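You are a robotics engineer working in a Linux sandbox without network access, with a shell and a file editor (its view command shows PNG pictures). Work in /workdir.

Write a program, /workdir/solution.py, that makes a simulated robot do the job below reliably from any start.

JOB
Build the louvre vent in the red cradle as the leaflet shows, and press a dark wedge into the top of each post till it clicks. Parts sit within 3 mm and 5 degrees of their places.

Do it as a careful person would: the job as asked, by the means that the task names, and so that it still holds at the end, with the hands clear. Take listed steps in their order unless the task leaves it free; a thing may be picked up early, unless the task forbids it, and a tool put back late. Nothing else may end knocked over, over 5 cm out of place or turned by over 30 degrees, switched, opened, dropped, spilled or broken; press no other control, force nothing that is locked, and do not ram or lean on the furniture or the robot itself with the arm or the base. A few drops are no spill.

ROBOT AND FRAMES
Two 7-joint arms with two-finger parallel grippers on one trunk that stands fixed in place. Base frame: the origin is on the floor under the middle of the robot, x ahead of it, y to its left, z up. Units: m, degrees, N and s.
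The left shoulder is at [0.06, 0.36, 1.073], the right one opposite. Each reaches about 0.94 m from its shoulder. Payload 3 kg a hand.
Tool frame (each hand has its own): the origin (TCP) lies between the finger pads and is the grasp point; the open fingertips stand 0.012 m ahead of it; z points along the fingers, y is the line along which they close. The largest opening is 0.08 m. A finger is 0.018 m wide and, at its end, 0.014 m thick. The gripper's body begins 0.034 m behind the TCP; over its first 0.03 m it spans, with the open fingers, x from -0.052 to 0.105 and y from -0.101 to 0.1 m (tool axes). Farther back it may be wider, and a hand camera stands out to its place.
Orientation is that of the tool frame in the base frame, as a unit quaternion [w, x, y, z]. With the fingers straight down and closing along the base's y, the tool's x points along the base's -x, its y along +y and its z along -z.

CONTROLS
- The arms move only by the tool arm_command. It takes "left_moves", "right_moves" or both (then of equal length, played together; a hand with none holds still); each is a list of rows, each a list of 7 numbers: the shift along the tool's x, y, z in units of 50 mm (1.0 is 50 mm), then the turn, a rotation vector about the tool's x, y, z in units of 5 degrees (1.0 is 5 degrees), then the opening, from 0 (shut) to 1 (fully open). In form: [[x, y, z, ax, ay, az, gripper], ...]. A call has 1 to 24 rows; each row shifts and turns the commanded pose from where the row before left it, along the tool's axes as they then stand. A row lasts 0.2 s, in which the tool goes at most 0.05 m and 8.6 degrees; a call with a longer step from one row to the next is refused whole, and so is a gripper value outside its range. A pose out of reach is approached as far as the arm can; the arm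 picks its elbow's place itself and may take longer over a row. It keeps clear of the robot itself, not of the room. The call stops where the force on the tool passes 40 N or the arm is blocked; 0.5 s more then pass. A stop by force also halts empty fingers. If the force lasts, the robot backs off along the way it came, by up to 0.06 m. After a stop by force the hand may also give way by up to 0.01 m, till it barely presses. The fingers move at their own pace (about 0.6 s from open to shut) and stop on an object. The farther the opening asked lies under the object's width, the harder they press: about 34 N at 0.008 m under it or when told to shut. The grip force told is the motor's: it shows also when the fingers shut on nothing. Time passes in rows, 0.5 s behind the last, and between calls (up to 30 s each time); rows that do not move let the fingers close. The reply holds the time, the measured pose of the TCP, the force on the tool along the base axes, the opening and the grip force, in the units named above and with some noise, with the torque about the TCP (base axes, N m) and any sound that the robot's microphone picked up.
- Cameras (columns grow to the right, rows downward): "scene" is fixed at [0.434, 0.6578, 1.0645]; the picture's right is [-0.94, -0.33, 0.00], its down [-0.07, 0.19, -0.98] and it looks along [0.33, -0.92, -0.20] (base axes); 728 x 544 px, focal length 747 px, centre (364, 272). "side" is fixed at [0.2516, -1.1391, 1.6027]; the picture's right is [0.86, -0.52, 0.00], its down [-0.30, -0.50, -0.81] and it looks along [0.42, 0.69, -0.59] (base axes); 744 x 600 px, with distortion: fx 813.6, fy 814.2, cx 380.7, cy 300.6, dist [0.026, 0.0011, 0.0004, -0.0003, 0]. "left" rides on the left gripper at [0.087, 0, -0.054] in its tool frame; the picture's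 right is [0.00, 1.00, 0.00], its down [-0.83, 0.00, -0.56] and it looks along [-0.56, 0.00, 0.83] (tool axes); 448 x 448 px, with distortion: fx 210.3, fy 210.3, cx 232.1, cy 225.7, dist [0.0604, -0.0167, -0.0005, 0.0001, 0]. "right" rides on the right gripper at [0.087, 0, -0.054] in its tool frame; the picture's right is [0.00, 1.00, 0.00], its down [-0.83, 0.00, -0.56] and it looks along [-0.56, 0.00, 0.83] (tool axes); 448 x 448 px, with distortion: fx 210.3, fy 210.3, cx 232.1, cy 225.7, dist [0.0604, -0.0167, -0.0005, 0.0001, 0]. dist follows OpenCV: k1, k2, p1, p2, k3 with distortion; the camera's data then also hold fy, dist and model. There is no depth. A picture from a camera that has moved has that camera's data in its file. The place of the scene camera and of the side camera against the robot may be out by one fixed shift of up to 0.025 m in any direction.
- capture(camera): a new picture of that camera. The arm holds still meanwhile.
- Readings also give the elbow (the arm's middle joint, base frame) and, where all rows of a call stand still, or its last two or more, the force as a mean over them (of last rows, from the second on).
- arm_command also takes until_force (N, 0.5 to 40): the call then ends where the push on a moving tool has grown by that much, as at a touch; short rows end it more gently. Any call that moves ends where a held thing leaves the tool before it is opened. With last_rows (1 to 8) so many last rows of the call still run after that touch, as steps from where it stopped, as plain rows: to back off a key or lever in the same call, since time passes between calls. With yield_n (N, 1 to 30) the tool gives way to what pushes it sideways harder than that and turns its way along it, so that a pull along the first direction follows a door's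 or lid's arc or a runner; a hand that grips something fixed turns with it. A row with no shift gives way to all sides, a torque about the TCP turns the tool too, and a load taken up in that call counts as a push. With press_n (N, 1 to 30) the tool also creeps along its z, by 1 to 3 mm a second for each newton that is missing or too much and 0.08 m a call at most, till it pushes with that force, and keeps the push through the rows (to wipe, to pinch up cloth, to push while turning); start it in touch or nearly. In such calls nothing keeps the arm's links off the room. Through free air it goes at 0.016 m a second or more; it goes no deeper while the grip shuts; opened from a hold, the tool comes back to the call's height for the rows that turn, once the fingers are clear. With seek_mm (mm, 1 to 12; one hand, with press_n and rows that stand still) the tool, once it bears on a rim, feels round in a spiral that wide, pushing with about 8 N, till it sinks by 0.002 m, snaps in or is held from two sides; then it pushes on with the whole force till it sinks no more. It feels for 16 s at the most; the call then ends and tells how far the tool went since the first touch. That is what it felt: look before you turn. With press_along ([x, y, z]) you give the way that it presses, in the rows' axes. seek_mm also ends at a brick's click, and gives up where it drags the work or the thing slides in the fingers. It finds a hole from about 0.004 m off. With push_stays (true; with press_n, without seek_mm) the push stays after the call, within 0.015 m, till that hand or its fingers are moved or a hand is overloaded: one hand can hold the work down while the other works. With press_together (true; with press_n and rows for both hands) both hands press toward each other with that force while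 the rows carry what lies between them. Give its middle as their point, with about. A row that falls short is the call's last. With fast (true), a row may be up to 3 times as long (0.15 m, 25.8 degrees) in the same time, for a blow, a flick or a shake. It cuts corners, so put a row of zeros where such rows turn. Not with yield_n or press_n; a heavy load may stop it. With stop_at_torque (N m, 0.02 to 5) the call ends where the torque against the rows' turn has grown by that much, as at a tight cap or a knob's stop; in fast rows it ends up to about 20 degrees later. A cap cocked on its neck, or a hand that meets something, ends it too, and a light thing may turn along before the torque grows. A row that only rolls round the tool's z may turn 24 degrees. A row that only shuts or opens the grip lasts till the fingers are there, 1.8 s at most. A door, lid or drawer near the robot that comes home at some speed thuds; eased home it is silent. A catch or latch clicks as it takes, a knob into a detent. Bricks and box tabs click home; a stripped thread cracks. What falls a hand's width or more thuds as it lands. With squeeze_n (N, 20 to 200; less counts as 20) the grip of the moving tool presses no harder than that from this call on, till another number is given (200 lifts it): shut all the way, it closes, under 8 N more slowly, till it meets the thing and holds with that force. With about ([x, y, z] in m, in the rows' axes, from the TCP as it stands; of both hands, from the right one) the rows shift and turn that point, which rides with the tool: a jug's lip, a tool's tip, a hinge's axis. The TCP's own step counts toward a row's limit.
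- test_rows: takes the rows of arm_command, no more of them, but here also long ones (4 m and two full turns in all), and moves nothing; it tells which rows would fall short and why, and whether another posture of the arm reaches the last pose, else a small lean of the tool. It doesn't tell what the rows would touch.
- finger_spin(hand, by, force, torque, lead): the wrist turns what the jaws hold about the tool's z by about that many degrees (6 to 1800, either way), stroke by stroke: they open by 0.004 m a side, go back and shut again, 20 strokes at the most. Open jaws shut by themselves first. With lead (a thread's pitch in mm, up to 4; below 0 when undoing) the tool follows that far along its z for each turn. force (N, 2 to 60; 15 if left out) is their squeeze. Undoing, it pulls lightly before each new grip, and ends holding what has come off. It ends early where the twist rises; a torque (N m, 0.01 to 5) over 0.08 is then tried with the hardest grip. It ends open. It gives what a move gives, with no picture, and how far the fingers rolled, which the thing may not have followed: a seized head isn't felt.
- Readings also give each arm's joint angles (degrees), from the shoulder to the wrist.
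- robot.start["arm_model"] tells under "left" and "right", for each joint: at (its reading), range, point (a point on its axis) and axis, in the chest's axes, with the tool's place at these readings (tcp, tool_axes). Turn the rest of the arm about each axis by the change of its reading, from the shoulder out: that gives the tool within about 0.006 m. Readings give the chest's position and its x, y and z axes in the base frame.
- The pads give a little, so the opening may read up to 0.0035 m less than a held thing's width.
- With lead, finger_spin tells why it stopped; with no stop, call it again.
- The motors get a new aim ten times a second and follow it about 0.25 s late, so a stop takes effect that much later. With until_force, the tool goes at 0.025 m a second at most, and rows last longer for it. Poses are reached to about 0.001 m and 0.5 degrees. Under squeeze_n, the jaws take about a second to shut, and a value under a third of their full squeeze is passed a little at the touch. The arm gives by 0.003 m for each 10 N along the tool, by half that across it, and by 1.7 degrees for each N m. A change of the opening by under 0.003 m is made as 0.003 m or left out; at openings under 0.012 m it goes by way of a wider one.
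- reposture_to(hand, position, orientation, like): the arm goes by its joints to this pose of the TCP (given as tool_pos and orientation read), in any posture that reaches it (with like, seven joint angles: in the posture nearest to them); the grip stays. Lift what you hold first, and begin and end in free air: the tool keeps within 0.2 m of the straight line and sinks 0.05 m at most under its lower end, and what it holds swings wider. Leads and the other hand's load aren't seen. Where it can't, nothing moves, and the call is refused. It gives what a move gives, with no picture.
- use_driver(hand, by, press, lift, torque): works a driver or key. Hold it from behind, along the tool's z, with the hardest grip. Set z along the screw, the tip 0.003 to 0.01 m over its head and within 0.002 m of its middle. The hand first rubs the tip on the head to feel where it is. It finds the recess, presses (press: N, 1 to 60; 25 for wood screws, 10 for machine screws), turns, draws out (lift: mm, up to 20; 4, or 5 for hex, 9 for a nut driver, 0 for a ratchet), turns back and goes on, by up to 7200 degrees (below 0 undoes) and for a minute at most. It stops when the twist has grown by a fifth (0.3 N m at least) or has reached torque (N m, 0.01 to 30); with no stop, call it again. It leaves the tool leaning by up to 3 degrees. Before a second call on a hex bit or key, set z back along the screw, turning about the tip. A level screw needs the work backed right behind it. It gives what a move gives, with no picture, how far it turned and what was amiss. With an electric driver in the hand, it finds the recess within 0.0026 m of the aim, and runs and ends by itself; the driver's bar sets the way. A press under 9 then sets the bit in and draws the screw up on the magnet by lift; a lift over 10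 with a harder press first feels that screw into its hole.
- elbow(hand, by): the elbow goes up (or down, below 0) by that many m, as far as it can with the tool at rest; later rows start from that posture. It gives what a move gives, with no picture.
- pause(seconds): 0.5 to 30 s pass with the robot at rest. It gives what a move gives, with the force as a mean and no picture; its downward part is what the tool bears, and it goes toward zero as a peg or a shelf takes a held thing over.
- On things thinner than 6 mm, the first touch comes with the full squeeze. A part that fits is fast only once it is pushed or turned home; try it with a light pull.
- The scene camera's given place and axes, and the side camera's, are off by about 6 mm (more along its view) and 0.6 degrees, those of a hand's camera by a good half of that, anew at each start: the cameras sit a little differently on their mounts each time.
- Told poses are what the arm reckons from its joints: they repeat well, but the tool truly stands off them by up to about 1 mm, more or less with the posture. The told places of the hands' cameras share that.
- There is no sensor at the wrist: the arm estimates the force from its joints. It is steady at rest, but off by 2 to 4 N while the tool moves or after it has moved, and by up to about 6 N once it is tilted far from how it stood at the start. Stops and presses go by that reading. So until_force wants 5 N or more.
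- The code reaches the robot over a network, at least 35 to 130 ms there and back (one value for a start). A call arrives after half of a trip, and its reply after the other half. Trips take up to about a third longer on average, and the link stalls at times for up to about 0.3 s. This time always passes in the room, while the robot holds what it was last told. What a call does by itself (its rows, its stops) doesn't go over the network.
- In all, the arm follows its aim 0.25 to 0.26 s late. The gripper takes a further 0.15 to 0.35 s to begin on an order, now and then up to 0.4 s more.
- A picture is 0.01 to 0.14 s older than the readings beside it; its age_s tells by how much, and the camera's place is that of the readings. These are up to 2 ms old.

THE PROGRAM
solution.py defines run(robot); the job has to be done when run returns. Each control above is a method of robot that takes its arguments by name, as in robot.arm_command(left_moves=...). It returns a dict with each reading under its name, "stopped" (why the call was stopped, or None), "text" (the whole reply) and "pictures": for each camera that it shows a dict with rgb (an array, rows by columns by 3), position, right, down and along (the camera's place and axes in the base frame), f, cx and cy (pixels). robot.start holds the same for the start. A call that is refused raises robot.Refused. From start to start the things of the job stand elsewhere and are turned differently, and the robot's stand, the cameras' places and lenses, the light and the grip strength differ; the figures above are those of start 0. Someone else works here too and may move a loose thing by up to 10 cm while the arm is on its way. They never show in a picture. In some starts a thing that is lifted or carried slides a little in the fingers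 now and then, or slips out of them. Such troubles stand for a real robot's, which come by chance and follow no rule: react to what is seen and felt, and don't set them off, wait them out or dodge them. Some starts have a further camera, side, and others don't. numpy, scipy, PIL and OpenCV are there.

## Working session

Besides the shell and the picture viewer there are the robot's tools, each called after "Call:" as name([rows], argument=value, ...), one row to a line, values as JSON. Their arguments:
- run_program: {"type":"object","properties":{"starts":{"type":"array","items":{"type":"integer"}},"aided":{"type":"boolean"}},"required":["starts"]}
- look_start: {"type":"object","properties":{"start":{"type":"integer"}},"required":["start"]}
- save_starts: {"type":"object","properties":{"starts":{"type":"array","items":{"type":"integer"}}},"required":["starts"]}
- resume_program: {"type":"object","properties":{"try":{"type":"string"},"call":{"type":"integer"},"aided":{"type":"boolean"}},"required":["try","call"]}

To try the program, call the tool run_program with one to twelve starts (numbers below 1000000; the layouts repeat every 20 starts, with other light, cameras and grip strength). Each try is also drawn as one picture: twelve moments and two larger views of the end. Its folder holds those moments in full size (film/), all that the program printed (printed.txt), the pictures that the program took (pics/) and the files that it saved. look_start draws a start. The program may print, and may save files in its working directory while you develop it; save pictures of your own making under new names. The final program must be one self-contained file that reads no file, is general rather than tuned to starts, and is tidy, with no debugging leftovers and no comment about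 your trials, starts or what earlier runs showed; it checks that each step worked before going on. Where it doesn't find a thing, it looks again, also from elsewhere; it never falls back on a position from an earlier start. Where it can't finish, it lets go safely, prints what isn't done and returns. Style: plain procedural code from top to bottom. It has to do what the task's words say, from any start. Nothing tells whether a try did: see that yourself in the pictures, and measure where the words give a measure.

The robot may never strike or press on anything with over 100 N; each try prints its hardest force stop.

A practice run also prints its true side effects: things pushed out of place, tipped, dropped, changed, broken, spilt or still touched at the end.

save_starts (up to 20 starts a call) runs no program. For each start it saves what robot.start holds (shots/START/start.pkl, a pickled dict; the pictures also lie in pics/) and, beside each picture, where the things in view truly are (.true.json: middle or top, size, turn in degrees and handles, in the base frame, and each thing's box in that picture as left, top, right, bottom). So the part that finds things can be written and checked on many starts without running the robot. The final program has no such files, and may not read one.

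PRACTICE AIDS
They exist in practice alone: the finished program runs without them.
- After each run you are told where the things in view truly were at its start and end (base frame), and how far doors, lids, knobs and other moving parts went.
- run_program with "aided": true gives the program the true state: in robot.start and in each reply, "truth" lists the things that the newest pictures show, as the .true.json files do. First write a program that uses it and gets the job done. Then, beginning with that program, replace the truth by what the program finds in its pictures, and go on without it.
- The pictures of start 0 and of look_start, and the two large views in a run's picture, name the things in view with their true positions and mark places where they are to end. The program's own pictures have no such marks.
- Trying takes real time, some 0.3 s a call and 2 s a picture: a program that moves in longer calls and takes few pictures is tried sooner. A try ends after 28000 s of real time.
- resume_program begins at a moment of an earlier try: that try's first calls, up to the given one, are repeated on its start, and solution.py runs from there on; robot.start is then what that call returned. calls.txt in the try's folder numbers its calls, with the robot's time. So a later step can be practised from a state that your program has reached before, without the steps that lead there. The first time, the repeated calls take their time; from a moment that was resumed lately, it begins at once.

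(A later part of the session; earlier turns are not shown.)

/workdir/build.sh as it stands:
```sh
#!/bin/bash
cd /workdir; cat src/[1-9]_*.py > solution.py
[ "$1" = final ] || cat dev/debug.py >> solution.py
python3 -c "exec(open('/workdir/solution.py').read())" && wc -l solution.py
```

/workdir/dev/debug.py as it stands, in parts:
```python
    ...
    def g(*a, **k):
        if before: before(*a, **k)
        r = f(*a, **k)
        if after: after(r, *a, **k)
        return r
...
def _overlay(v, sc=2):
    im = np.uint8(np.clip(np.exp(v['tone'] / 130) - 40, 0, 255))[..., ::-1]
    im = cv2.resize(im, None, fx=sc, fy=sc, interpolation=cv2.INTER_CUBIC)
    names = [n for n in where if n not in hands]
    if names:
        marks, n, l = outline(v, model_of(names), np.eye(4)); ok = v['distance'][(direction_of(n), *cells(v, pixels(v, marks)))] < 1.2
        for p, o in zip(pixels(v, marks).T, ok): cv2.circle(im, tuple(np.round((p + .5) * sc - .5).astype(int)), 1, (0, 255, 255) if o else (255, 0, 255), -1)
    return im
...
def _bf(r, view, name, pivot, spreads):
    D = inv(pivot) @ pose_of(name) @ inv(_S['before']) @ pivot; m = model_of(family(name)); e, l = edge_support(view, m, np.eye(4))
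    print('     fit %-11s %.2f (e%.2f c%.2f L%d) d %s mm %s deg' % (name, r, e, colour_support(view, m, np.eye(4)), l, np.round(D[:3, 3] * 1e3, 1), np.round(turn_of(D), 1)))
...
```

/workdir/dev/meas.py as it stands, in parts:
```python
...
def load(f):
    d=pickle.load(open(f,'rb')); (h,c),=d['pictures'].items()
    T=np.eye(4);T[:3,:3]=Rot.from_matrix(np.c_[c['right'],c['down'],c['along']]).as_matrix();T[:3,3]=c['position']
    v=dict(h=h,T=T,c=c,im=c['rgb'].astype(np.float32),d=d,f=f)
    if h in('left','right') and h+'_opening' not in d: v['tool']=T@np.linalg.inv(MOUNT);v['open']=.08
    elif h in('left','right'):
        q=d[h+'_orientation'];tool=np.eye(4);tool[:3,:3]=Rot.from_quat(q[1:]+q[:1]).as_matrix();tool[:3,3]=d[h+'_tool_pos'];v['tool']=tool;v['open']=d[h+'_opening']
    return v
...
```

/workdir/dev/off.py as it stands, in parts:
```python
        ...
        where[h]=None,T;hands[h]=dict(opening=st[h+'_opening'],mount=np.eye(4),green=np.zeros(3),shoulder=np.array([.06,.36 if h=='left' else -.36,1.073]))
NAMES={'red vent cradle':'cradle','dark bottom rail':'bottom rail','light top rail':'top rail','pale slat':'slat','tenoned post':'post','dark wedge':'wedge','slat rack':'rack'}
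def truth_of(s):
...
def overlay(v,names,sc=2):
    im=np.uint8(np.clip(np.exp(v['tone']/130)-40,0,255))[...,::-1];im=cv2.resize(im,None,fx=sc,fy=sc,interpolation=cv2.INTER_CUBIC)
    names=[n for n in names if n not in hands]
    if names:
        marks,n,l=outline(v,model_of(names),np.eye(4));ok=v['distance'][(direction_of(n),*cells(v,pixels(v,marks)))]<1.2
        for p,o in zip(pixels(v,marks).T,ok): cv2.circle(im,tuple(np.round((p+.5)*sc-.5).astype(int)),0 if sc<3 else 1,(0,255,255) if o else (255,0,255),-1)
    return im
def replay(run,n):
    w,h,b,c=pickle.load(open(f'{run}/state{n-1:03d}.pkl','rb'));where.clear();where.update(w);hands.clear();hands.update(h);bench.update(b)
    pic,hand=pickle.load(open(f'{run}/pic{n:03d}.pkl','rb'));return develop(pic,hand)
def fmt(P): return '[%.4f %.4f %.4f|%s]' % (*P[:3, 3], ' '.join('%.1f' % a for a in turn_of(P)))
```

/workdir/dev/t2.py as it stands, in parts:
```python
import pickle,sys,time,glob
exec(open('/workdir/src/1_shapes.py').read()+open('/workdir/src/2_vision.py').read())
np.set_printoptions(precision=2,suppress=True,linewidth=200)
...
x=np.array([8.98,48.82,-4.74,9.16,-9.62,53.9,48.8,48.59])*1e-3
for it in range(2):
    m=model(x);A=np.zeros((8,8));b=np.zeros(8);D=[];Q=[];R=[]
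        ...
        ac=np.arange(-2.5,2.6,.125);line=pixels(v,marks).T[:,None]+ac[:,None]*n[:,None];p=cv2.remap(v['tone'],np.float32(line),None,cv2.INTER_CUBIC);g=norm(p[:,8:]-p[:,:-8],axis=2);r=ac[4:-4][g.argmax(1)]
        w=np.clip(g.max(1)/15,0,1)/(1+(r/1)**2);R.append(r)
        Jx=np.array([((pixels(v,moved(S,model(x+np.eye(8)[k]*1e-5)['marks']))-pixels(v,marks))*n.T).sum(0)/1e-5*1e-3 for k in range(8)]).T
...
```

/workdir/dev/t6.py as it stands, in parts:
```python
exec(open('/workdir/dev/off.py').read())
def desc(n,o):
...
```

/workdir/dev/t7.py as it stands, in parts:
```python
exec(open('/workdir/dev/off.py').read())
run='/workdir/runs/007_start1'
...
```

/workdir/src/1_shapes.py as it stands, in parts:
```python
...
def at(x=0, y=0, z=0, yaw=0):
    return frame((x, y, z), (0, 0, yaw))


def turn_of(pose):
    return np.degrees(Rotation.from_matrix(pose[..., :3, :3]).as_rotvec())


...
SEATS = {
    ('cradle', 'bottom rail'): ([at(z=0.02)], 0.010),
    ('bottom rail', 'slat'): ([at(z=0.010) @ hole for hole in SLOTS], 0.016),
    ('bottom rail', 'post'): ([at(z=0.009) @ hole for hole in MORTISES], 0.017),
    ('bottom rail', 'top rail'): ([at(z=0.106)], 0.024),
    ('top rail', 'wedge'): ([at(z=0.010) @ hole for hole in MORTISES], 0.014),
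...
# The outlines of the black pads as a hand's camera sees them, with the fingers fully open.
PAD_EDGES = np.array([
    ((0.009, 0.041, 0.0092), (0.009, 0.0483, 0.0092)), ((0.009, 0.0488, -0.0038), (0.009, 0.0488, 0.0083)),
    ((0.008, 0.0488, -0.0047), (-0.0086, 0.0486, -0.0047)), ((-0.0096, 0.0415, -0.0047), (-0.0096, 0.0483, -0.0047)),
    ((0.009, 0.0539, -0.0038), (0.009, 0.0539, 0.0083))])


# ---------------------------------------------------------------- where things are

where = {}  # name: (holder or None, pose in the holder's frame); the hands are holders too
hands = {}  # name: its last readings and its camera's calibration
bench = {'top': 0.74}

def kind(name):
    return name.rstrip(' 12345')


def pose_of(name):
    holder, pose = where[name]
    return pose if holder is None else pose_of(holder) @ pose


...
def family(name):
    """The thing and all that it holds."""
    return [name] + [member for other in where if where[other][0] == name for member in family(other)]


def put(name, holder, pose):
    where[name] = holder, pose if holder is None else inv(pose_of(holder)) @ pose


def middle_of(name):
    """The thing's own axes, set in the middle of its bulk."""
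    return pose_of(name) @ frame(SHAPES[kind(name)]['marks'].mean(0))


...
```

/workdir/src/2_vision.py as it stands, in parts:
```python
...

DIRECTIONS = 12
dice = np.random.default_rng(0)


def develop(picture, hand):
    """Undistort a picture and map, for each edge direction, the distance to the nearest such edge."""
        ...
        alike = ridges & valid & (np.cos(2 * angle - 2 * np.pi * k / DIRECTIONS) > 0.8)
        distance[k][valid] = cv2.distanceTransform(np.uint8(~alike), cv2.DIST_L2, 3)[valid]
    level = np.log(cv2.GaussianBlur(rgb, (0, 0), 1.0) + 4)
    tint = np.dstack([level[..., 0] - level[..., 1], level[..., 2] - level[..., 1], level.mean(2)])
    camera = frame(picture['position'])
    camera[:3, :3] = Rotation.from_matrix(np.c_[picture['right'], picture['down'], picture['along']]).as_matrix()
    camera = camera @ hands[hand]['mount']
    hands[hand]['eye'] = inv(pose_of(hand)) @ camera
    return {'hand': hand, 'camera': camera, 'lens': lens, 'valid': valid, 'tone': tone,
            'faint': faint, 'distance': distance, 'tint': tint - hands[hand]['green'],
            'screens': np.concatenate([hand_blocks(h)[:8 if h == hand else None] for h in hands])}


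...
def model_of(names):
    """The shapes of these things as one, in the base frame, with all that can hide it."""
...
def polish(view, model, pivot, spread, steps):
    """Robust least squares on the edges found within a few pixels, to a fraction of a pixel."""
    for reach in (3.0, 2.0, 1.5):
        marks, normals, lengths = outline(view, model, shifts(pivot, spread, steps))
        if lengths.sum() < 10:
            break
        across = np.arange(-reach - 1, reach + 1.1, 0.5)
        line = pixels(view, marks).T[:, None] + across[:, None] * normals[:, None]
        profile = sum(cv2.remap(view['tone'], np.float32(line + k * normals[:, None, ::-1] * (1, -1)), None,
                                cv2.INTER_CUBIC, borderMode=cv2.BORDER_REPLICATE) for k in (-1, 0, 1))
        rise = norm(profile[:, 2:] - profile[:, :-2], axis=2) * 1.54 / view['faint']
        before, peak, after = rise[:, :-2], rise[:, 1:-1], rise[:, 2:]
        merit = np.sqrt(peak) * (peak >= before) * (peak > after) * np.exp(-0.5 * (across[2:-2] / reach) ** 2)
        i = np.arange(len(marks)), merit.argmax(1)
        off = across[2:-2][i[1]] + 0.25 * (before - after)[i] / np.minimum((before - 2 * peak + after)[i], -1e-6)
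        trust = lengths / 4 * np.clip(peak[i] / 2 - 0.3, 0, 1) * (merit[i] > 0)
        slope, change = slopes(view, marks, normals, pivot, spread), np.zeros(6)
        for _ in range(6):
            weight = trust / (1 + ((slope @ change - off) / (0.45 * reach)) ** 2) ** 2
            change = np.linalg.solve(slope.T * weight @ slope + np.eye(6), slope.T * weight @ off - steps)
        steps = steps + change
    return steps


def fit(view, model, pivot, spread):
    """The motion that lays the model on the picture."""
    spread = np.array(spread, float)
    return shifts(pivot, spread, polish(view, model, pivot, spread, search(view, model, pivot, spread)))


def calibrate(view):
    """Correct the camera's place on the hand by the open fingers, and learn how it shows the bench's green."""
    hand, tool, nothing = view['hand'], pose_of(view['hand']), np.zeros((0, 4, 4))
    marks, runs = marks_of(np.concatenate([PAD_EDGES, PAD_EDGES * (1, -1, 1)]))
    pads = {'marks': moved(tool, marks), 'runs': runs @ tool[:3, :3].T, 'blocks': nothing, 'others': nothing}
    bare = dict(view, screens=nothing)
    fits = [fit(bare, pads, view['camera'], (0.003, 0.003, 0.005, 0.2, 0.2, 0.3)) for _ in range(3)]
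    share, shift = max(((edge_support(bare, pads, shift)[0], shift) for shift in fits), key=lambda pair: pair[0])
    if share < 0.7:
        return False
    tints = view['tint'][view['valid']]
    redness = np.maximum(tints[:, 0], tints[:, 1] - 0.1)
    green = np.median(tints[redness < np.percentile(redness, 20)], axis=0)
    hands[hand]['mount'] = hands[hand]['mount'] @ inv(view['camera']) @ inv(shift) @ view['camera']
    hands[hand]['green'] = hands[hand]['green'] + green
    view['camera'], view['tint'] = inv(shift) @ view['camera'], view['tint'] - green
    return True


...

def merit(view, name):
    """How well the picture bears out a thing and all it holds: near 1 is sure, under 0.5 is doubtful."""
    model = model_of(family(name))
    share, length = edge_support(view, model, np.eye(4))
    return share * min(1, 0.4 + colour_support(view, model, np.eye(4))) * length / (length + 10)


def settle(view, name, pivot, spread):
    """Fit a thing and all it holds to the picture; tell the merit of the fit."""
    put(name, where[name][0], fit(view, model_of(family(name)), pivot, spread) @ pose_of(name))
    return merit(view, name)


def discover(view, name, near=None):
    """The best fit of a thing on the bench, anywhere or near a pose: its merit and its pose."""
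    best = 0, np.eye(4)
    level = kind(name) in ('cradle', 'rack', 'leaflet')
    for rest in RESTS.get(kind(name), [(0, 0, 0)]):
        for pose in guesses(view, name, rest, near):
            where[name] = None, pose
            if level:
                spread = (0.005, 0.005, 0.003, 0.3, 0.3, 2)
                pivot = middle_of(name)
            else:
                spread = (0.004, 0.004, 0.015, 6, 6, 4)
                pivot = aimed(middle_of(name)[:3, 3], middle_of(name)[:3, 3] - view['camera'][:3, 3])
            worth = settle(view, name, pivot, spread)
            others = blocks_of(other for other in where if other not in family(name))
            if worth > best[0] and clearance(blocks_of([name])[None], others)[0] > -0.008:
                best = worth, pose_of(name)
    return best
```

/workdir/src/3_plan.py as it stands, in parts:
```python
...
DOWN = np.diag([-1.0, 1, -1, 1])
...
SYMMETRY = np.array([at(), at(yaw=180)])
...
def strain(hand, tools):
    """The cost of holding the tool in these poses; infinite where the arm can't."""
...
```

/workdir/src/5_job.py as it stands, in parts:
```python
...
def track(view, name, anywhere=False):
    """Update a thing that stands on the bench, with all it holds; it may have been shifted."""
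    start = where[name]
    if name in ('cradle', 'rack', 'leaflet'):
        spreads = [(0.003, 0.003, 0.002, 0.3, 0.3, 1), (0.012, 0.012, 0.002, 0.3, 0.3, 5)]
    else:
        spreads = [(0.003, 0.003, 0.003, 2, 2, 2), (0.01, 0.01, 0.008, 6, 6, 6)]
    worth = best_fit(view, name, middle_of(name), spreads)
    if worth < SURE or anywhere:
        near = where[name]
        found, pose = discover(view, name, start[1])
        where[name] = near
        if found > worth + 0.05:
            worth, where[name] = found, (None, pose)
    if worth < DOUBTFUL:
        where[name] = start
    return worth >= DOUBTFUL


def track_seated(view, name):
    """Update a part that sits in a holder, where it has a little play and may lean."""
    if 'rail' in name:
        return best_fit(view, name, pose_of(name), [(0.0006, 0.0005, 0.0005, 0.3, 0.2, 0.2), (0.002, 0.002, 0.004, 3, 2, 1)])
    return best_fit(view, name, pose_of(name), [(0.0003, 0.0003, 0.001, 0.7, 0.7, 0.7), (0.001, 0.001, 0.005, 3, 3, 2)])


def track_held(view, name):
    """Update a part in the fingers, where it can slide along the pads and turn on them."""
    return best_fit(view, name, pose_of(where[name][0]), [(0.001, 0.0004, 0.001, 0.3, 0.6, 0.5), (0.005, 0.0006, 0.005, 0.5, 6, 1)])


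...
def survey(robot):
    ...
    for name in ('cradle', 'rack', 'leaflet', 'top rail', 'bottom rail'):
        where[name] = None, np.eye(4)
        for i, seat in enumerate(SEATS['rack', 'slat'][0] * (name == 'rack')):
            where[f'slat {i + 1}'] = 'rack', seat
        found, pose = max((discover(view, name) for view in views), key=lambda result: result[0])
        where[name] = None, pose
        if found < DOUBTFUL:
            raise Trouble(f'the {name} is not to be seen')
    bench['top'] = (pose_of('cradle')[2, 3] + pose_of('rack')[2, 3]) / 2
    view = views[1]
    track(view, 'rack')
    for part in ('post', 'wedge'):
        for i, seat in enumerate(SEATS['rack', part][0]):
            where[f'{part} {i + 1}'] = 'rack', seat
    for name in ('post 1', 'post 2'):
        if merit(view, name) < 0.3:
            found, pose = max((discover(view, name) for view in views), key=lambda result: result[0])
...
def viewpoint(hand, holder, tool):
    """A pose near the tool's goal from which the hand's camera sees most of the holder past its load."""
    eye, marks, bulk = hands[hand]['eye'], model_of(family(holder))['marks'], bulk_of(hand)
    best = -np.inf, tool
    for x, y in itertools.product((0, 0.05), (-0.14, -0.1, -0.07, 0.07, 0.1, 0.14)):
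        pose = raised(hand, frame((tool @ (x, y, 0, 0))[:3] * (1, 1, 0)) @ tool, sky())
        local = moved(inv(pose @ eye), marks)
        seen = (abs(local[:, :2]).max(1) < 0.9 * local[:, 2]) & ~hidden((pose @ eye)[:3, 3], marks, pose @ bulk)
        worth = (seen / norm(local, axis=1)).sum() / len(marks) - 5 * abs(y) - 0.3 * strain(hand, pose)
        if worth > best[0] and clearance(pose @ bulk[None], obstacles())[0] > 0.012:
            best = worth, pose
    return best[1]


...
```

```bash
cd /workdir; ls dev; cat dev/meas.py | head -60; ls runs/002_start4 runs/003_start0 runs/004_start1 runs/005_start1 | head -150
```

```text
base0.py
debug.py
e1.py
e2.py
e3.py
e4.py
k1.py
m1.py
m2.py
m3.py
meas.py
mont.py
off.py
t1.py
t2.py
t3.py
t4.py
t5.py
t6.py
t7.py
"""offline: parametric edge fit to measure the parts"""
import numpy as np, cv2, pickle, glob, sys
from scipy.spatial.transform import Rotation as Rot
from scipy.ndimage import map_coordinates
def T_(p=(0,0,0),w=(0,0,0)):
    T=np.eye(4);T[:3,:3]=Rot.from_rotvec(w).as_matrix();T[:3,3]=p;return T
def Tz(p,yaw): return T_(p,(0,0,np.radians(yaw)))
def app(T,P): return P@T[:3,:3].T+T[:3,3]
def ring(a,b,z,c=(0,0),yaw=0):
    P=app(Tz((*c,z),yaw),np.array([[a,b,0],[-a,b,0],[-a,-b,0],[a,-b,0]])/2)
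    return [(P[i],P[(i+1)%4]) for i in range(4)]
def ups(a,b,z0,z1,c=(0,0)):
    return [(np.array([c[0]+i*a/2,c[1]+j*b/2,z0]),np.array([c[0]+i*a/2,c[1]+j*b/2,z1])) for i in(-1,1) for j in(-1,1)]
def box(a,b,z0,z1,c=(0,0)): return (np.array([c[0],c[1],(z0+z1)/2]),np.array([a,b,z1-z0])/2)
MOUNT=np.array([[0,-.8269,-.5623,.0868],[1,0,0,0],[0,-.5623,.8269,-.054],[0,0,0,1]])
def load(f):
    d=pickle.load(open(f,'rb')); (h,c),=d['pictures'].items()
    T=np.eye(4);T[:3,:3]=Rot.from_matrix(np.c_[c['right'],c['down'],c['along']]).as_matrix();T[:3,3]=c['position']
    v=dict(h=h,T=T,c=c,im=c['rgb'].astype(np.float32),d=d,f=f)
    if h in('left','right') and h+'_opening' not in d: v['tool']=T@np.linalg.inv(MOUNT);v['open']=.08
    elif h in('left','right'):
        q=d[h+'_orientation'];tool=np.eye(4);tool[:3,:3]=Rot.from_quat(q[1:]+q[:1]).as_matrix();tool[:3,3]=d[h+'_tool_pos'];v['tool']=tool;v['open']=d[h+'_opening']
    return v
def proj(c,Tc,P):
    Q=(P-Tc[:3,3])@Tc[:3,:3];z=np.maximum(Q[:,2],1e-3);x=Q[:,0]/z;y=Q[:,1]/z
    k1,k2,p1,p2,k3=c.get('dist',np.zeros(5));r=np.minimum(x*x+y*y,3);s=1+k1*r+k2*r*r
    return np.c_[c['f']*(x*s+2*p1*x*y+p2*(r+2*x*x))+c['cx'],c.get('fy',c['f'])*(y*s+p1*(r+2*y*y)+2*p2*x*y)+c['cy']]+PIX,Q[:,2]
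PIX=-0.5
def hidden(C,P,solids,shrink=0.0004):
    out=np.zeros(len(P),bool)
    for T,(c,h) in solids:
        o=(C-T[:3,3])@T[:3,:3]-c;d=(P-C)@T[:3,:3];d[np.abs(d)<1e-9]=1e-9;h=h-shrink
        a=(-h-o)/d;b=(h-o)/d;t0=np.minimum(a,b).max(1);t1=np.maximum(a,b).min(1)
        out|=(t0<t1)&(t0<1)&(t1>0)
    return out
def finger_solids(v):
    if 'tool' not in v: return []
    o=v['open']/2
    return [(v['tool'],b) for s in(-1,1) for b in (box(.024,.018,-.01,.013,(0,s*(o+.007))),box(.028,.03,-.04,-.008,(0,s*(o+.016))))]+[(v['tool'],box(.07,.2,-.1,-.031))]
def search(im,px,n,R):
    s=np.arange(-R-1,R+1.01,0.5);t=np.c_[-n[:,1],n[:,0]]
    prof=0
    for k in(-1,0,1):
        g=px[:,None]+s[None,:,None]*n[:,None]+k*t[:,None]
        prof=prof+cv2.remap(im,g[...,0].astype(np.float32),g[...,1].astype(np.float32),cv2.INTER_CUBIC,borderMode=cv2.BORDER_REPLICATE)/3
    G=np.linalg.norm(prof[:,2:]-prof[:,:-2],axis=2);s=s[1:-1]
    pk=(G[:,1:-1]>=G[:,2:])&(G[:,1:-1]>G[:,:-2])
    sc=G[:,1:-1]*pk*np.exp(-0.5*(s[1:-1]/R)**2);i=sc.argmax(1)+1;k=np.arange(len(px))
    a,b,c=G[k,i-1],G[k,i],G[k,i+1]
    return s[i]+0.25*(a-c)/np.minimum(a-2*b+c,-1e-6),b*(sc.max(1)>0)
def fit(views,x0,sig,scene,Rs=(7,5,3,2,1.5,1.5),show=None,thr=8):
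    """scene(x,view)->(Tcam,[(T,edges,boxes)])"""
    keys=list(x0);x=dict(x0);free=[k for k in keys if sig.get(k,0)>0]
    for R in Rs:
        obs=[]
        for v in views:
            Tc,bodies=scene(x,v);E=np.concatenate([app(T,np.array(e)) for T,e,_ in bodies if len(e)])
            a,za=proj(v['c'],Tc,E[:,0]);b,zb=proj(v['c'],Tc,E[:,1])
            n=np.clip((np.linalg.norm(a-b,axis=1)/3).astype(int),1,60);idx=np.repeat(np.arange(len(E)),n);u=np.concatenate([(np.arange(k)+1)/(k+1) for k in n])
            P=E[idx,0]+(E[idx,1]-E[idx,0])*u[:,None];px,z=proj(v['c'],Tc,P);t=proj(v['c'],Tc,P+(E[idx,1]-E[idx,0])*1e-3)[0]-px
runs/002_start4:
calls.txt
film
film.png
pics
printed.txt
snap001_right_.pkl
snap002_right_.pkl
snap003_right_.pkl
snap004_right_.pkl
snap005_right_.pkl
snap006_right_.pkl
snap007_right_.pkl
snap008_right_.pkl
snap009_left_.pkl
snap010_left_.pkl
snap011_left_.pkl
snap012_left_.pkl
snap013_left_.pkl
snap014_left_.pkl
solution.py

runs/003_start0:
calls.txt
film
film.png
pics
printed.txt
snap001_left_fing.pkl
snap002_left_fing.pkl
snap003_left_fing.pkl
snap004_left_fing.pkl
snap005_left_fing.pkl
snap006_left_pale.pkl
snap007_left_pale.pkl
snap008_left_pale.pkl
snap009_left_pale.pkl
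snap010_scene_pale.pkl
snap011_scene_pale.pkl
snap012_scene_pale.pkl
snap013_left_teno.pkl
snap014_left_teno.pkl
snap015_left_teno.pkl
snap016_left_teno.pkl
snap017_scene_teno.pkl
snap018_scene_teno.pkl
snap019_scene_teno.pkl
snap020_left_dark.pkl
snap021_left_dark.pkl
snap022_left_dark.pkl
snap023_left_dark.pkl
snap024_scene_dark.pkl
snap025_scene_dark.pkl
snap026_scene_dark.pkl
snap027_right_top.pkl
snap028_right_top.pkl
snap029_left_under.pkl
snap030_left_under.pkl
snap031_left_under.pkl
snap032_left_under.pkl
snap033_left_under.pkl
solution.py

runs/004_start1:
calls.txt
film
film.png
pics
printed.txt
snap001_right_held.pkl
snap002_right_above.pkl
snap003_right_in.pkl
snap004_right_out.pkl
snap005_right_held.pkl
snap006_right_above.pkl
snap007_right_in.pkl
snap008_right_out.pkl
snap009_right_held.pkl
snap010_right_above.pkl
snap011_right_in.pkl
snap012_right_out.pkl
snap013_right_held.pkl
snap014_right_above.pkl
snap015_right_in.pkl
snap016_right_out.pkl
snap017_right_w.pkl
snap018_right_w.pkl
snap019_right_w.pkl
snap020_scene_w.pkl
snap021_scene_w.pkl
snap022_right_above.pkl
snap023_right_in.pkl
snap024_right_out.pkl
snap025_right_out.pkl
snap026_right_out.pkl
solution.py

runs/005_start1:
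calls.txt
film
film.png
pics
printed.txt
snap001_right_.pkl
solution.py
```

```bash
cd /workdir; python3 - <<'E'
import re
p='src/2_vision.py';s=open(p).read()
s=s.replace("""'valid': valid, 'tone': tone,
            'faint': faint, 'distance': distance, 'tint': tint - hands[hand]['green'],""","""'valid': valid, 'faint': faint, 'distance': distance,
            'light': cv2.GaussianBlur(rgb ** GAMMA, (0, 0), 0.6), 'tint': tint - hands[hand]['green'],""")
s=s.replace("DIRECTIONS = 12\n","DIRECTIONS = 12\nGAMMA = 2.2\n")
s=s.replace("""        profile = sum(cv2.remap(view['tone'], np.float32(line + k * normals[:, None, ::-1] * (1, -1)), None,
                                cv2.INTER_CUBIC, borderMode=cv2.BORDER_REPLICATE) for k in (-1, 0, 1))
        rise = norm(profile[:, 2:] - profile[:, :-2], axis=2) * 1.54 / view['faint']
""","""        profile = np.mean([cv2.remap(view['light'], np.float32(line + k * normals[:, None, ::-1] * (1, -1)), None,
                                     cv2.INTER_CUBIC, borderMode=cv2.BORDER_REPLICATE) for k in (-1, 0, 1)], 0)
        grey = (np.maximum(profile, 1) ** (1 / GAMMA)).mean(1, keepdims=True)
        rise = norm((profile[:, 2:] - profile[:, :-2]) / grey ** (GAMMA - 1) / (grey + 40), axis=2) * 273 / view['faint']
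""")
s=s.replace("trust = lengths / 4 * np.clip","trust = lengths / (4 + lengths.sum() / 100) * np.clip")
open(p,'w').write(s)
for p in('dev/off.py','dev/debug.py'):
    s=open(p).read()
    s=s.replace("np.exp(v['tone']/130)-40","np.maximum(v['light'],0)**(1/2.2)").replace("np.exp(v['tone'] / 130) - 40","np.maximum(v['light'],0)**(1/2.2)")
    open(p,'w').write(s)
s=open('dev/t2.py').read().replace("v['tone']","v['light']").replace("np.clip(g.max(1)/15,0,1)","np.clip(g.max(1)/p.mean((1,2))/.3,0,1)").replace("range(2)","range(3)")
open('dev/t2.py','w').write(s)
E
time python3 dev/t2.py
```

```text
80 x [ 9.2  48.84 -5.04  9.08 -9.7  53.65 48.84 48.51] mean [ 0.22  0.42 -0.19] std [3.03 2.21 4.25] q [0.71 0.85 0.9  0.93 0.95 0.99]
80 x [ 9.26 48.84 -4.96  9.16 -9.71 53.59 48.83 48.53] mean [0.06 0.43 0.08] std [3.04 2.21 4.23] q [0.71 0.85 0.9  0.94 0.96 1.  ]
80 x [ 9.29 48.84 -4.95  9.17 -9.7  53.57 48.82 48.54] mean [0.03 0.43 0.01] std [3.04 2.21 4.23] q [0.71 0.85 0.89 0.94 0.96 1.  ]
[[ 0.    0.    0.   -0.12 -0.12 -0.12 -0.25 -0.12]
 [ 0.12  0.12  0.12  0.12  0.    0.    0.   -0.06]
 [ 0.    0.25  0.12  0.12  0.   -0.12 -0.12 -0.12]
 [-0.12  0.    0.    0.12  0.12  0.12  0.25  0.31]
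 [ 0.12  0.    0.    0.    0.    0.   -0.12 -0.12]
 [ 0.    0.    0.12  0.12  0.12  0.12  0.25  0.12]
 [-0.12 -0.12 -0.12 -0.12  0.    0.    0.    0.12]
 [-0.12 -0.25 -0.12 -0.12  0.    0.12  0.12  0.12]
 [ 0.12  0.12  0.    0.   -0.12 -0.12 -0.12 -0.25]
 [-0.12  0.    0.    0.    0.    0.12  0.12  0.25]]
real	0m24.498s
user	0m24.228s
sys	0m0.691s
```

```bash
cd /workdir; python3 - <<'E'
p='src/1_shapes.py';s=open(p).read()
a=s.index("PAD_EDGES = ");b=s.index("# ---------------------------------------------------------------- where things are")
s=s[:a]+"""PAD_EDGES = np.array([
    ((9.4, 41.0, 9.2), (9.4, 48.3, 9.2)), ((9.4, 48.8, -4.0), (9.4, 48.8, 8.2)), ((9.4, 53.6, -4.0), (9.4, 53.6, 8.2)),
    ((8.4, 48.8, -5.0), (-8.6, 48.5, -5.0)), ((-9.6, 41.5, -5.0), (-9.6, 48.3, -5.0))]) / 1000


"""+s[b:]
open(p,'w').write(s)
E
cat > dev/t7.py <<'E'
exec(open('/workdir/dev/off.py').read())
run='/workdir/runs/007_start1'
def rp(n):
    w,h,b,c=pickle.load(open(f'{run}/state{n-1:03d}.pkl','rb'));where.clear();where.update(w);hands.clear();hands.update(h);bench.update(b)
    pic,hand=pickle.load(open(f'{run}/pic{n:03d}.pkl','rb'));hands[hand]['mount']=M;return develop(pic,hand)
v=replay(run,2);calibrate(v);M=hands['right']['mount'];print(fmt(M))
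for n,name in((2,'cradle'),(7,'bottom rail'),(9,'bottom rail'),(15,'cradle'),(21,'cradle'),(15,'bottom rail')):
    v=rp(n)
    if name=='cradle': where[name]=None,at(.703,-.249,.74,134)
    w=settle(v,name,middle_of(name),(.003,.003,.003,2,2,2) if name!='cradle' else (.003,.003,.001,.2,.2,1))
    print('  ',n,name,round(w,2),fmt(pose_of(name)) if where[name][0] is None else fmt(where[name][1]))
for t in truth_of(1): print(t['name'],t['centre'],t['yaw'])
E
python3 dev/t7.py | head -12
```

```text
[-0.0020 -0.0021 -0.0105|0.0 -0.0 0.1]
   2 cradle 0.34 [0.7046 -0.2498 0.7396|0.0 0.0 134.1]
   7 bottom rail 0.92 [0.7414 -0.4911 0.7474|-1.7 -0.2 -7.0]
   9 bottom rail 0.94 [0.7414 -0.4898 0.7489|-0.4 -0.1 -7.0]
   15 cradle 0.97 [0.7037 -0.2481 0.7397|0.0 0.1 134.1]
   21 cradle 0.97 [0.7037 -0.2492 0.7398|0.0 0.1 134.1]
   15 bottom rail 0.94 [0.0004 0.0009 0.0254|0.2 179.9 -0.4]
red vent cradle [0.703, -0.249, 0.755] 134.0
dark bottom rail [0.741, -0.49, 0.762] -7.0
light top rail [0.769, -0.62, 0.759] 162.0
pale slat [0.765, 0.159, 0.804] -47.0
pale slat [0.763, 0.115, 0.804] -47.0Traceback (most recent call last):
  File "/workdir/dev/t7.py", line 12, in <module>
    for t in truth_of(1): print(t['name'],t['centre'],t['yaw'])
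                                                      ~^^^^^^^
KeyError: 'yaw'
```

```bash
cd /workdir; cat >> dev/t7.py <<'E'
E
sed -i '$d' dev/t7.py; cat >> dev/t7.py <<'E'
im=overlay(v,['bottom rail'],4);cv2.imwrite('/tmp/a.png',im[700:1600,500:1400])
for k in range(3):
    where['bottom rail']='right',inv(at(z=.026)@DOWN);print(track_held(v,'bottom rail'),fmt(where['bottom rail'][1]))
E
python3 dev/t7.py | tail -3
```

```text
0.9341411849620578 [0.0004 0.0007 0.0255|0.1 179.9 -0.1]
0.9341411845059935 [0.0004 0.0007 0.0255|0.1 179.9 -0.1]
0.9341411463485839 [0.0004 0.0007 0.0255|0.1 179.9 -0.1]
```

View /tmp/a.png

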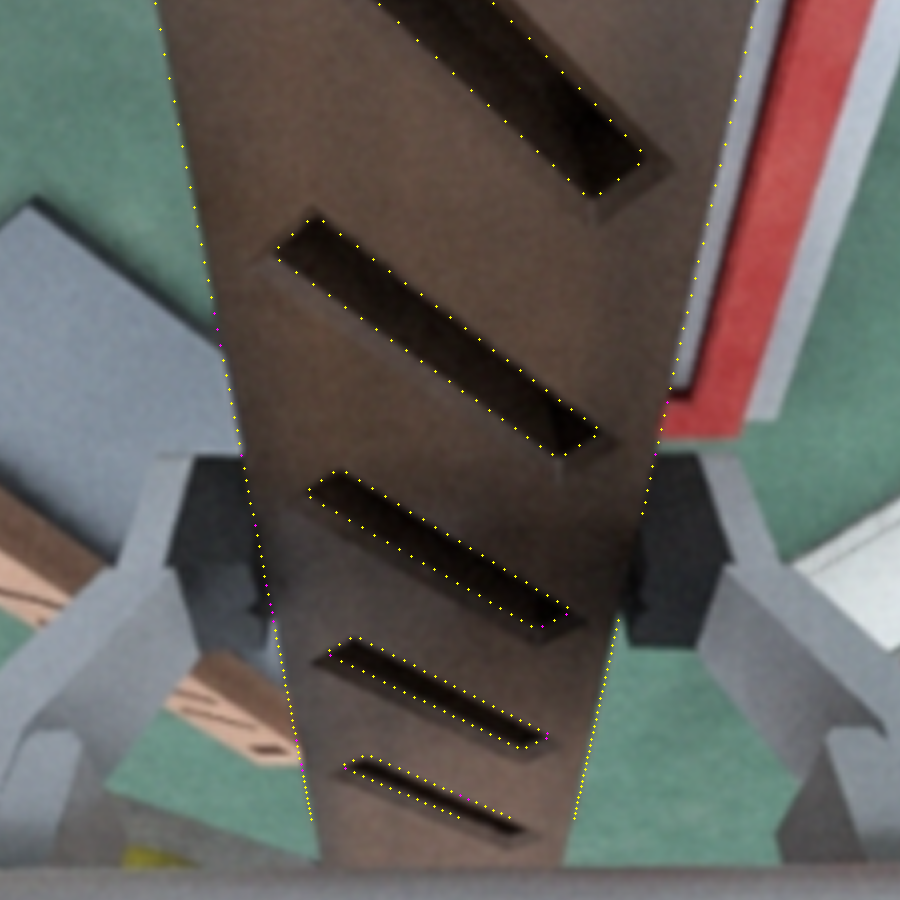

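```bash
cd /workdir; python3 - <<'E'
p='src/2_vision.py';s=open(p).read()
s=s.replace('''def merit(view, name):
    """How well the picture bears out a thing and all it holds: near 1 is sure, under 0.5 is doubtful."""
    model = model_of(family(name))
''','''def shown(name):
    """The things whose edges tell where this one is: what stands on the bench is known by its load too."""
    return family(name) if where[name][0] is None else [name]


def merit(view, name):
    """How well the picture bears out a thing: near 1 is sure, under 0.5 is doubtful."""
    model = model_of(shown(name))
''')
s=s.replace('''    """Fit a thing and all it holds to the picture; tell the merit of the fit."""
    put(name, where[name][0], fit(view, model_of(family(name)), pivot, spread) @ pose_of(name))''','''    """Fit a thing to the picture; tell the merit of the fit."""
    put(name, where[name][0], fit(view, model_of(shown(name)), pivot, spread) @ pose_of(name))''')
s=s.replace("spread = (0.005, 0.005, 0.003, 0.3, 0.3, 2)","spread = (0.005, 0.005, bench['doubt'], 0.3, 0.3, 2)")
open(p,'w').write(s)
p='src/1_shapes.py';s=open(p).read()
s=s.replace("bench = {'top': 0.74}","bench = {'top': 0.74, 'doubt': 0.003}")
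open(p,'w').write(s)
p='src/5_job.py';s=open(p).read()
s=s.replace("""        spreads = [(0.003, 0.003, 0.002, 0.3, 0.3, 1), (0.012, 0.012, 0.002, 0.3, 0.3, 5)]
""","""        where[name] = None, at(*start[1][:2, 3], bench['top'], turn_of(start[1])[2])
        spreads = [(0.003, 0.003, 0.001, 0.3, 0.3, 1), (0.012, 0.012, 0.001, 0.3, 0.3, 5)]
""")
s=s.replace('''and may lean."""
''','''and may lean."""
    where[name] = where[name][0], nearest_seat(name)
''')
s=s.replace('''def track_seated(''','''def nearest_seat(name):
    """The pose, in its holder's frame, that a seated part would have without any play."""
    holder, pose = where[name]
    poses = [seat @ twin for seat in SEATS[kind(holder), kind(name)][0] for twin in SYMMETRY]
    return min(poses, key=lambda seat: norm(seat - pose))


def track_seated(''')
s=s.replace("bench['top'] = (pose_of('cradle')[2, 3] + pose_of('rack')[2, 3]) / 2","bench.update(top=(pose_of('cradle')[2, 3] + pose_of('rack')[2, 3]) / 2, doubt=0.001)")
s=s.replace("itertools.product((0, 0.05), (-0.14, -0.1, -0.07, 0.07, 0.1, 0.14))","itertools.product((0, 0.04, 0.08), (-0.18, -0.15, -0.12, -0.09, 0.09, 0.12, 0.15, 0.18))")
s=s.replace("worth = (seen / norm(local, axis=1)).sum() / len(marks) - 5 * abs(y) - 0.3 * strain(hand, pose)","worth = seen.mean() - abs(y) - 0.05 * strain(hand, pose)")
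open(p,'w').write(s)
p='dev/debug.py';s=open(p).read()
s=s.replace("m = model_of(family(name))","m = model_of(shown(name))")
open(p,'w').write(s)
E
./build.sh
```

```text
1219 solution.py
```

Call:
run_program(starts=[1])

```text
start 1: the program ran to its end; ended at 403 s after 233 calls; force stops 0; side effects: none; picture: runs/008_start1/film.png
truly, at the start (base frame, m): red vent cradle middle [0.703, -0.249, 0.755], turned 134.0 degrees; dark bottom rail middle [0.741, -0.49, 0.762], turned -7.0 degrees; light top rail middle [0.769, -0.62, 0.759], turned 162.0 degrees; pale slat middle [0.765, 0.16, 0.804], turned -47.0 degrees; pale slat middle [0.763, 0.116, 0.804], turned -47.0 degrees; pale slat middle [0.762, 0.072, 0.804], turned -47.0 degrees; pale slat middle [0.76, 0.028, 0.804], turned -47.0 degrees; pale slat middle [0.758, -0.016, 0.804], turned -47.0 degrees; tenoned post middle [0.685, 0.165, 0.812], turned -92.0 degrees; tenoned post middle [0.678, -0.015, 0.812], turned -92.0 degrees; dark wedge middle [0.682, 0.1, 0.773], turned -92.0 degrees; dark wedge middle [0.681, 0.05, 0.773], turned -92.0 degrees; slat rack middle [0.722, 0.073, 0.754], turned -92.0 degrees; orange work shirt middle [0.723, 0.43, 0.751], its own corners (two of the hem, then the upper outer ends) [[0.88, 0.476, 0.748], [0.88, 0.384, 0.75], [0.778, 0.33, 0.75], [0.778, 0.531, 0.75]], the middle of its top edge [0.906, 0.43, 0.742], 29% lying open; vent rail board middle [0.736, -0.532, 0.744], turned -97.0 degrees
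truly, at the end (base frame, m): red vent cradle middle [0.703, -0.249, 0.755], turned 134.0 degrees; dark bottom rail middle [0.703, -0.249, 0.773], turned -46.0 degrees; light top rail middle [0.703, -0.249, 0.876], turned 134.0 degrees; pale slat middle [0.679, -0.224, 0.825], turned 179.0 degrees; pale slat middle [0.655, -0.2, 0.825], turned -1.0 degrees; pale slat middle [0.726, -0.273, 0.825], turned 179.0 degrees; pale slat middle [0.703, -0.249, 0.825], turned 179.0 degrees; pale slat middle [0.75, -0.298, 0.825], turned -1.0 degrees; tenoned post middle [0.781, -0.33, 0.829], turned -46.0 degrees; tenoned post middle [0.624, -0.168, 0.829], turned 134.0 degrees; dark wedge middle [0.781, -0.33, 0.892], turned 134.0 degrees; dark wedge middle [0.624, -0.168, 0.892], turned -46.0 degrees; orange work shirt middle [0.723, 0.43, 0.751], its own corners (two of the hem, then the upper outer ends) [[0.88, 0.476, 0.748], [0.88, 0.384, 0.75], [0.778, 0.33, 0.75], [0.778, 0.531, 0.75]], the middle of its top edge [0.906, 0.43, 0.742], 29% lying open; vent rail board middle [0.736, -0.532, 0.744], turned -97.0 degrees
63.1, 55.5, -36.7, 58.2, 30.6, 74.4, -14.3] est [ 0.691 70.46  -2.443]
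   look 226 left t=387 faint 17
     fit wedge 2     0.50 (e0.73 c0.33 L178) d [ 1.5 -0.2 -1.1] mm [ 0.  -2.9 -0.1] deg
     fit cradle      0.80 (e0.80 c0.72 L1802) d [ 1.2 -0.6  0.2] mm [ 0.2  0.  -0.1] deg
     discover cradle left 0.80 [0.7033 -0.2504 0.7387|0.2 -0.1 -46.0]
     fit bottom rail 0.27 (e0.73 c0.00 L111) d [-0.2  0.1  0. ] mm [-0. -0.  0.] deg
     fit top rail    0.75 (e0.76 c0.97 L665) d [0.1 0.2 0.2] mm [-0.  -0.1 -0. ] deg
    follow 228 left err [0.5 0.8 6. ] [ 0.1  0.4 -0.2] F [-0.5 -0.8 -1.3] o 0.0191 stopped in row 8 (left hand): the force on the tool changed by as much as was asked; the c
      HEARD snap
    follow 229 left err [ 0.6 -0.4 22.9] [-0.2 -0.4 -0. ] F [-1.1  0.2 -0.9] o 0.0191 stopped in row 9 (left hand): the force on the tool changed by as much as was asked; the c
    fingers left 0.041999999999999996 -> 0.0421 0.0 [ 0.2 -0.1 -1.6]
   look 232 left t=398 faint 17
     fit cradle      0.87 (e0.87 c0.70 L2181) d [-0.7  0.2  0.1] mm [ 0.   0.  -0.1] deg
     fit bottom rail 0.27 (e0.74 c0.00 L114) d [-0.2  0.   0. ] mm [-0. -0.  0.] deg
     fit top rail    0.87 (e0.88 c0.97 L889) d [-0.1 -0.   0.2] mm [-0. -0.  0.] deg
     fit wedge 2     0.79 (e0.88 c0.57 L123) d [0.  0.  0.2] mm [-0.1  0.1 -0. ] deg
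    follow 233 left err [ 2.9 -2.2 -1.8] [-0.1  0.3 -0.2] F [-1.   1.2 -2.5] o 0.0421 
    travel 233 left [0.47 0.45 1.08] q [50.2, -39.9, -54.4, 138.5, -33.3, 71.2, 15.2] est [  0.397  61.799 -12.268]
The vent is built.
  END left None 
  END right None 
  END cradle None [0.7030 -0.2497 0.7560|0.0 0.0 -46.1]
  END rack None [0.7251 0.0726 0.7577|0.0 -0.0 -92.2]
  END slat 1 bottom rail [0.6791 -0.2254 0.8239|-0.5 -0.0 178.9]
  END slat 2 bottom rail [0.6559 -0.2010 0.8239|0.1 -0.0 -1.0]
  END slat 3 bottom rail [0.7263 -0.2745 0.8237|-0.5 -0.1 178.9]
  END slat 4 bottom rail [0.7028 -0.2504 0.8235|-0.4 -0.8 178.9]
  END slat 5 bottom rail [0.7499 -0.2992 0.8239|0.3 -0.3 -1.0]
  END leaflet None [1.0133 -0.1984 0.8710|-0.1 -0.1 -81.8]
  END top rail bottom rail [0.7031 -0.2500 0.8780|0.1 0.0 -46.1]
  END bottom rail cradle [0.7031 -0.2499 0.7753|0.1 -0.1 133.9]
  END post 1 bottom rail [0.7818 -0.3317 0.8290|0.3 0.5 -46.1]
  END post 2 bottom rail [0.6249 -0.1682 0.8296|0.0 0.3 133.8]
  END wedge 1 top rail [0.7814 -0.3314 0.8917|0.0 -0.2 134.0]
  END wedge 2 top rail [0.6248 -0.1686 0.8918|-0.0 0.2 -46.1]
robot time 403 real 649 cpu 59 calls 233
```

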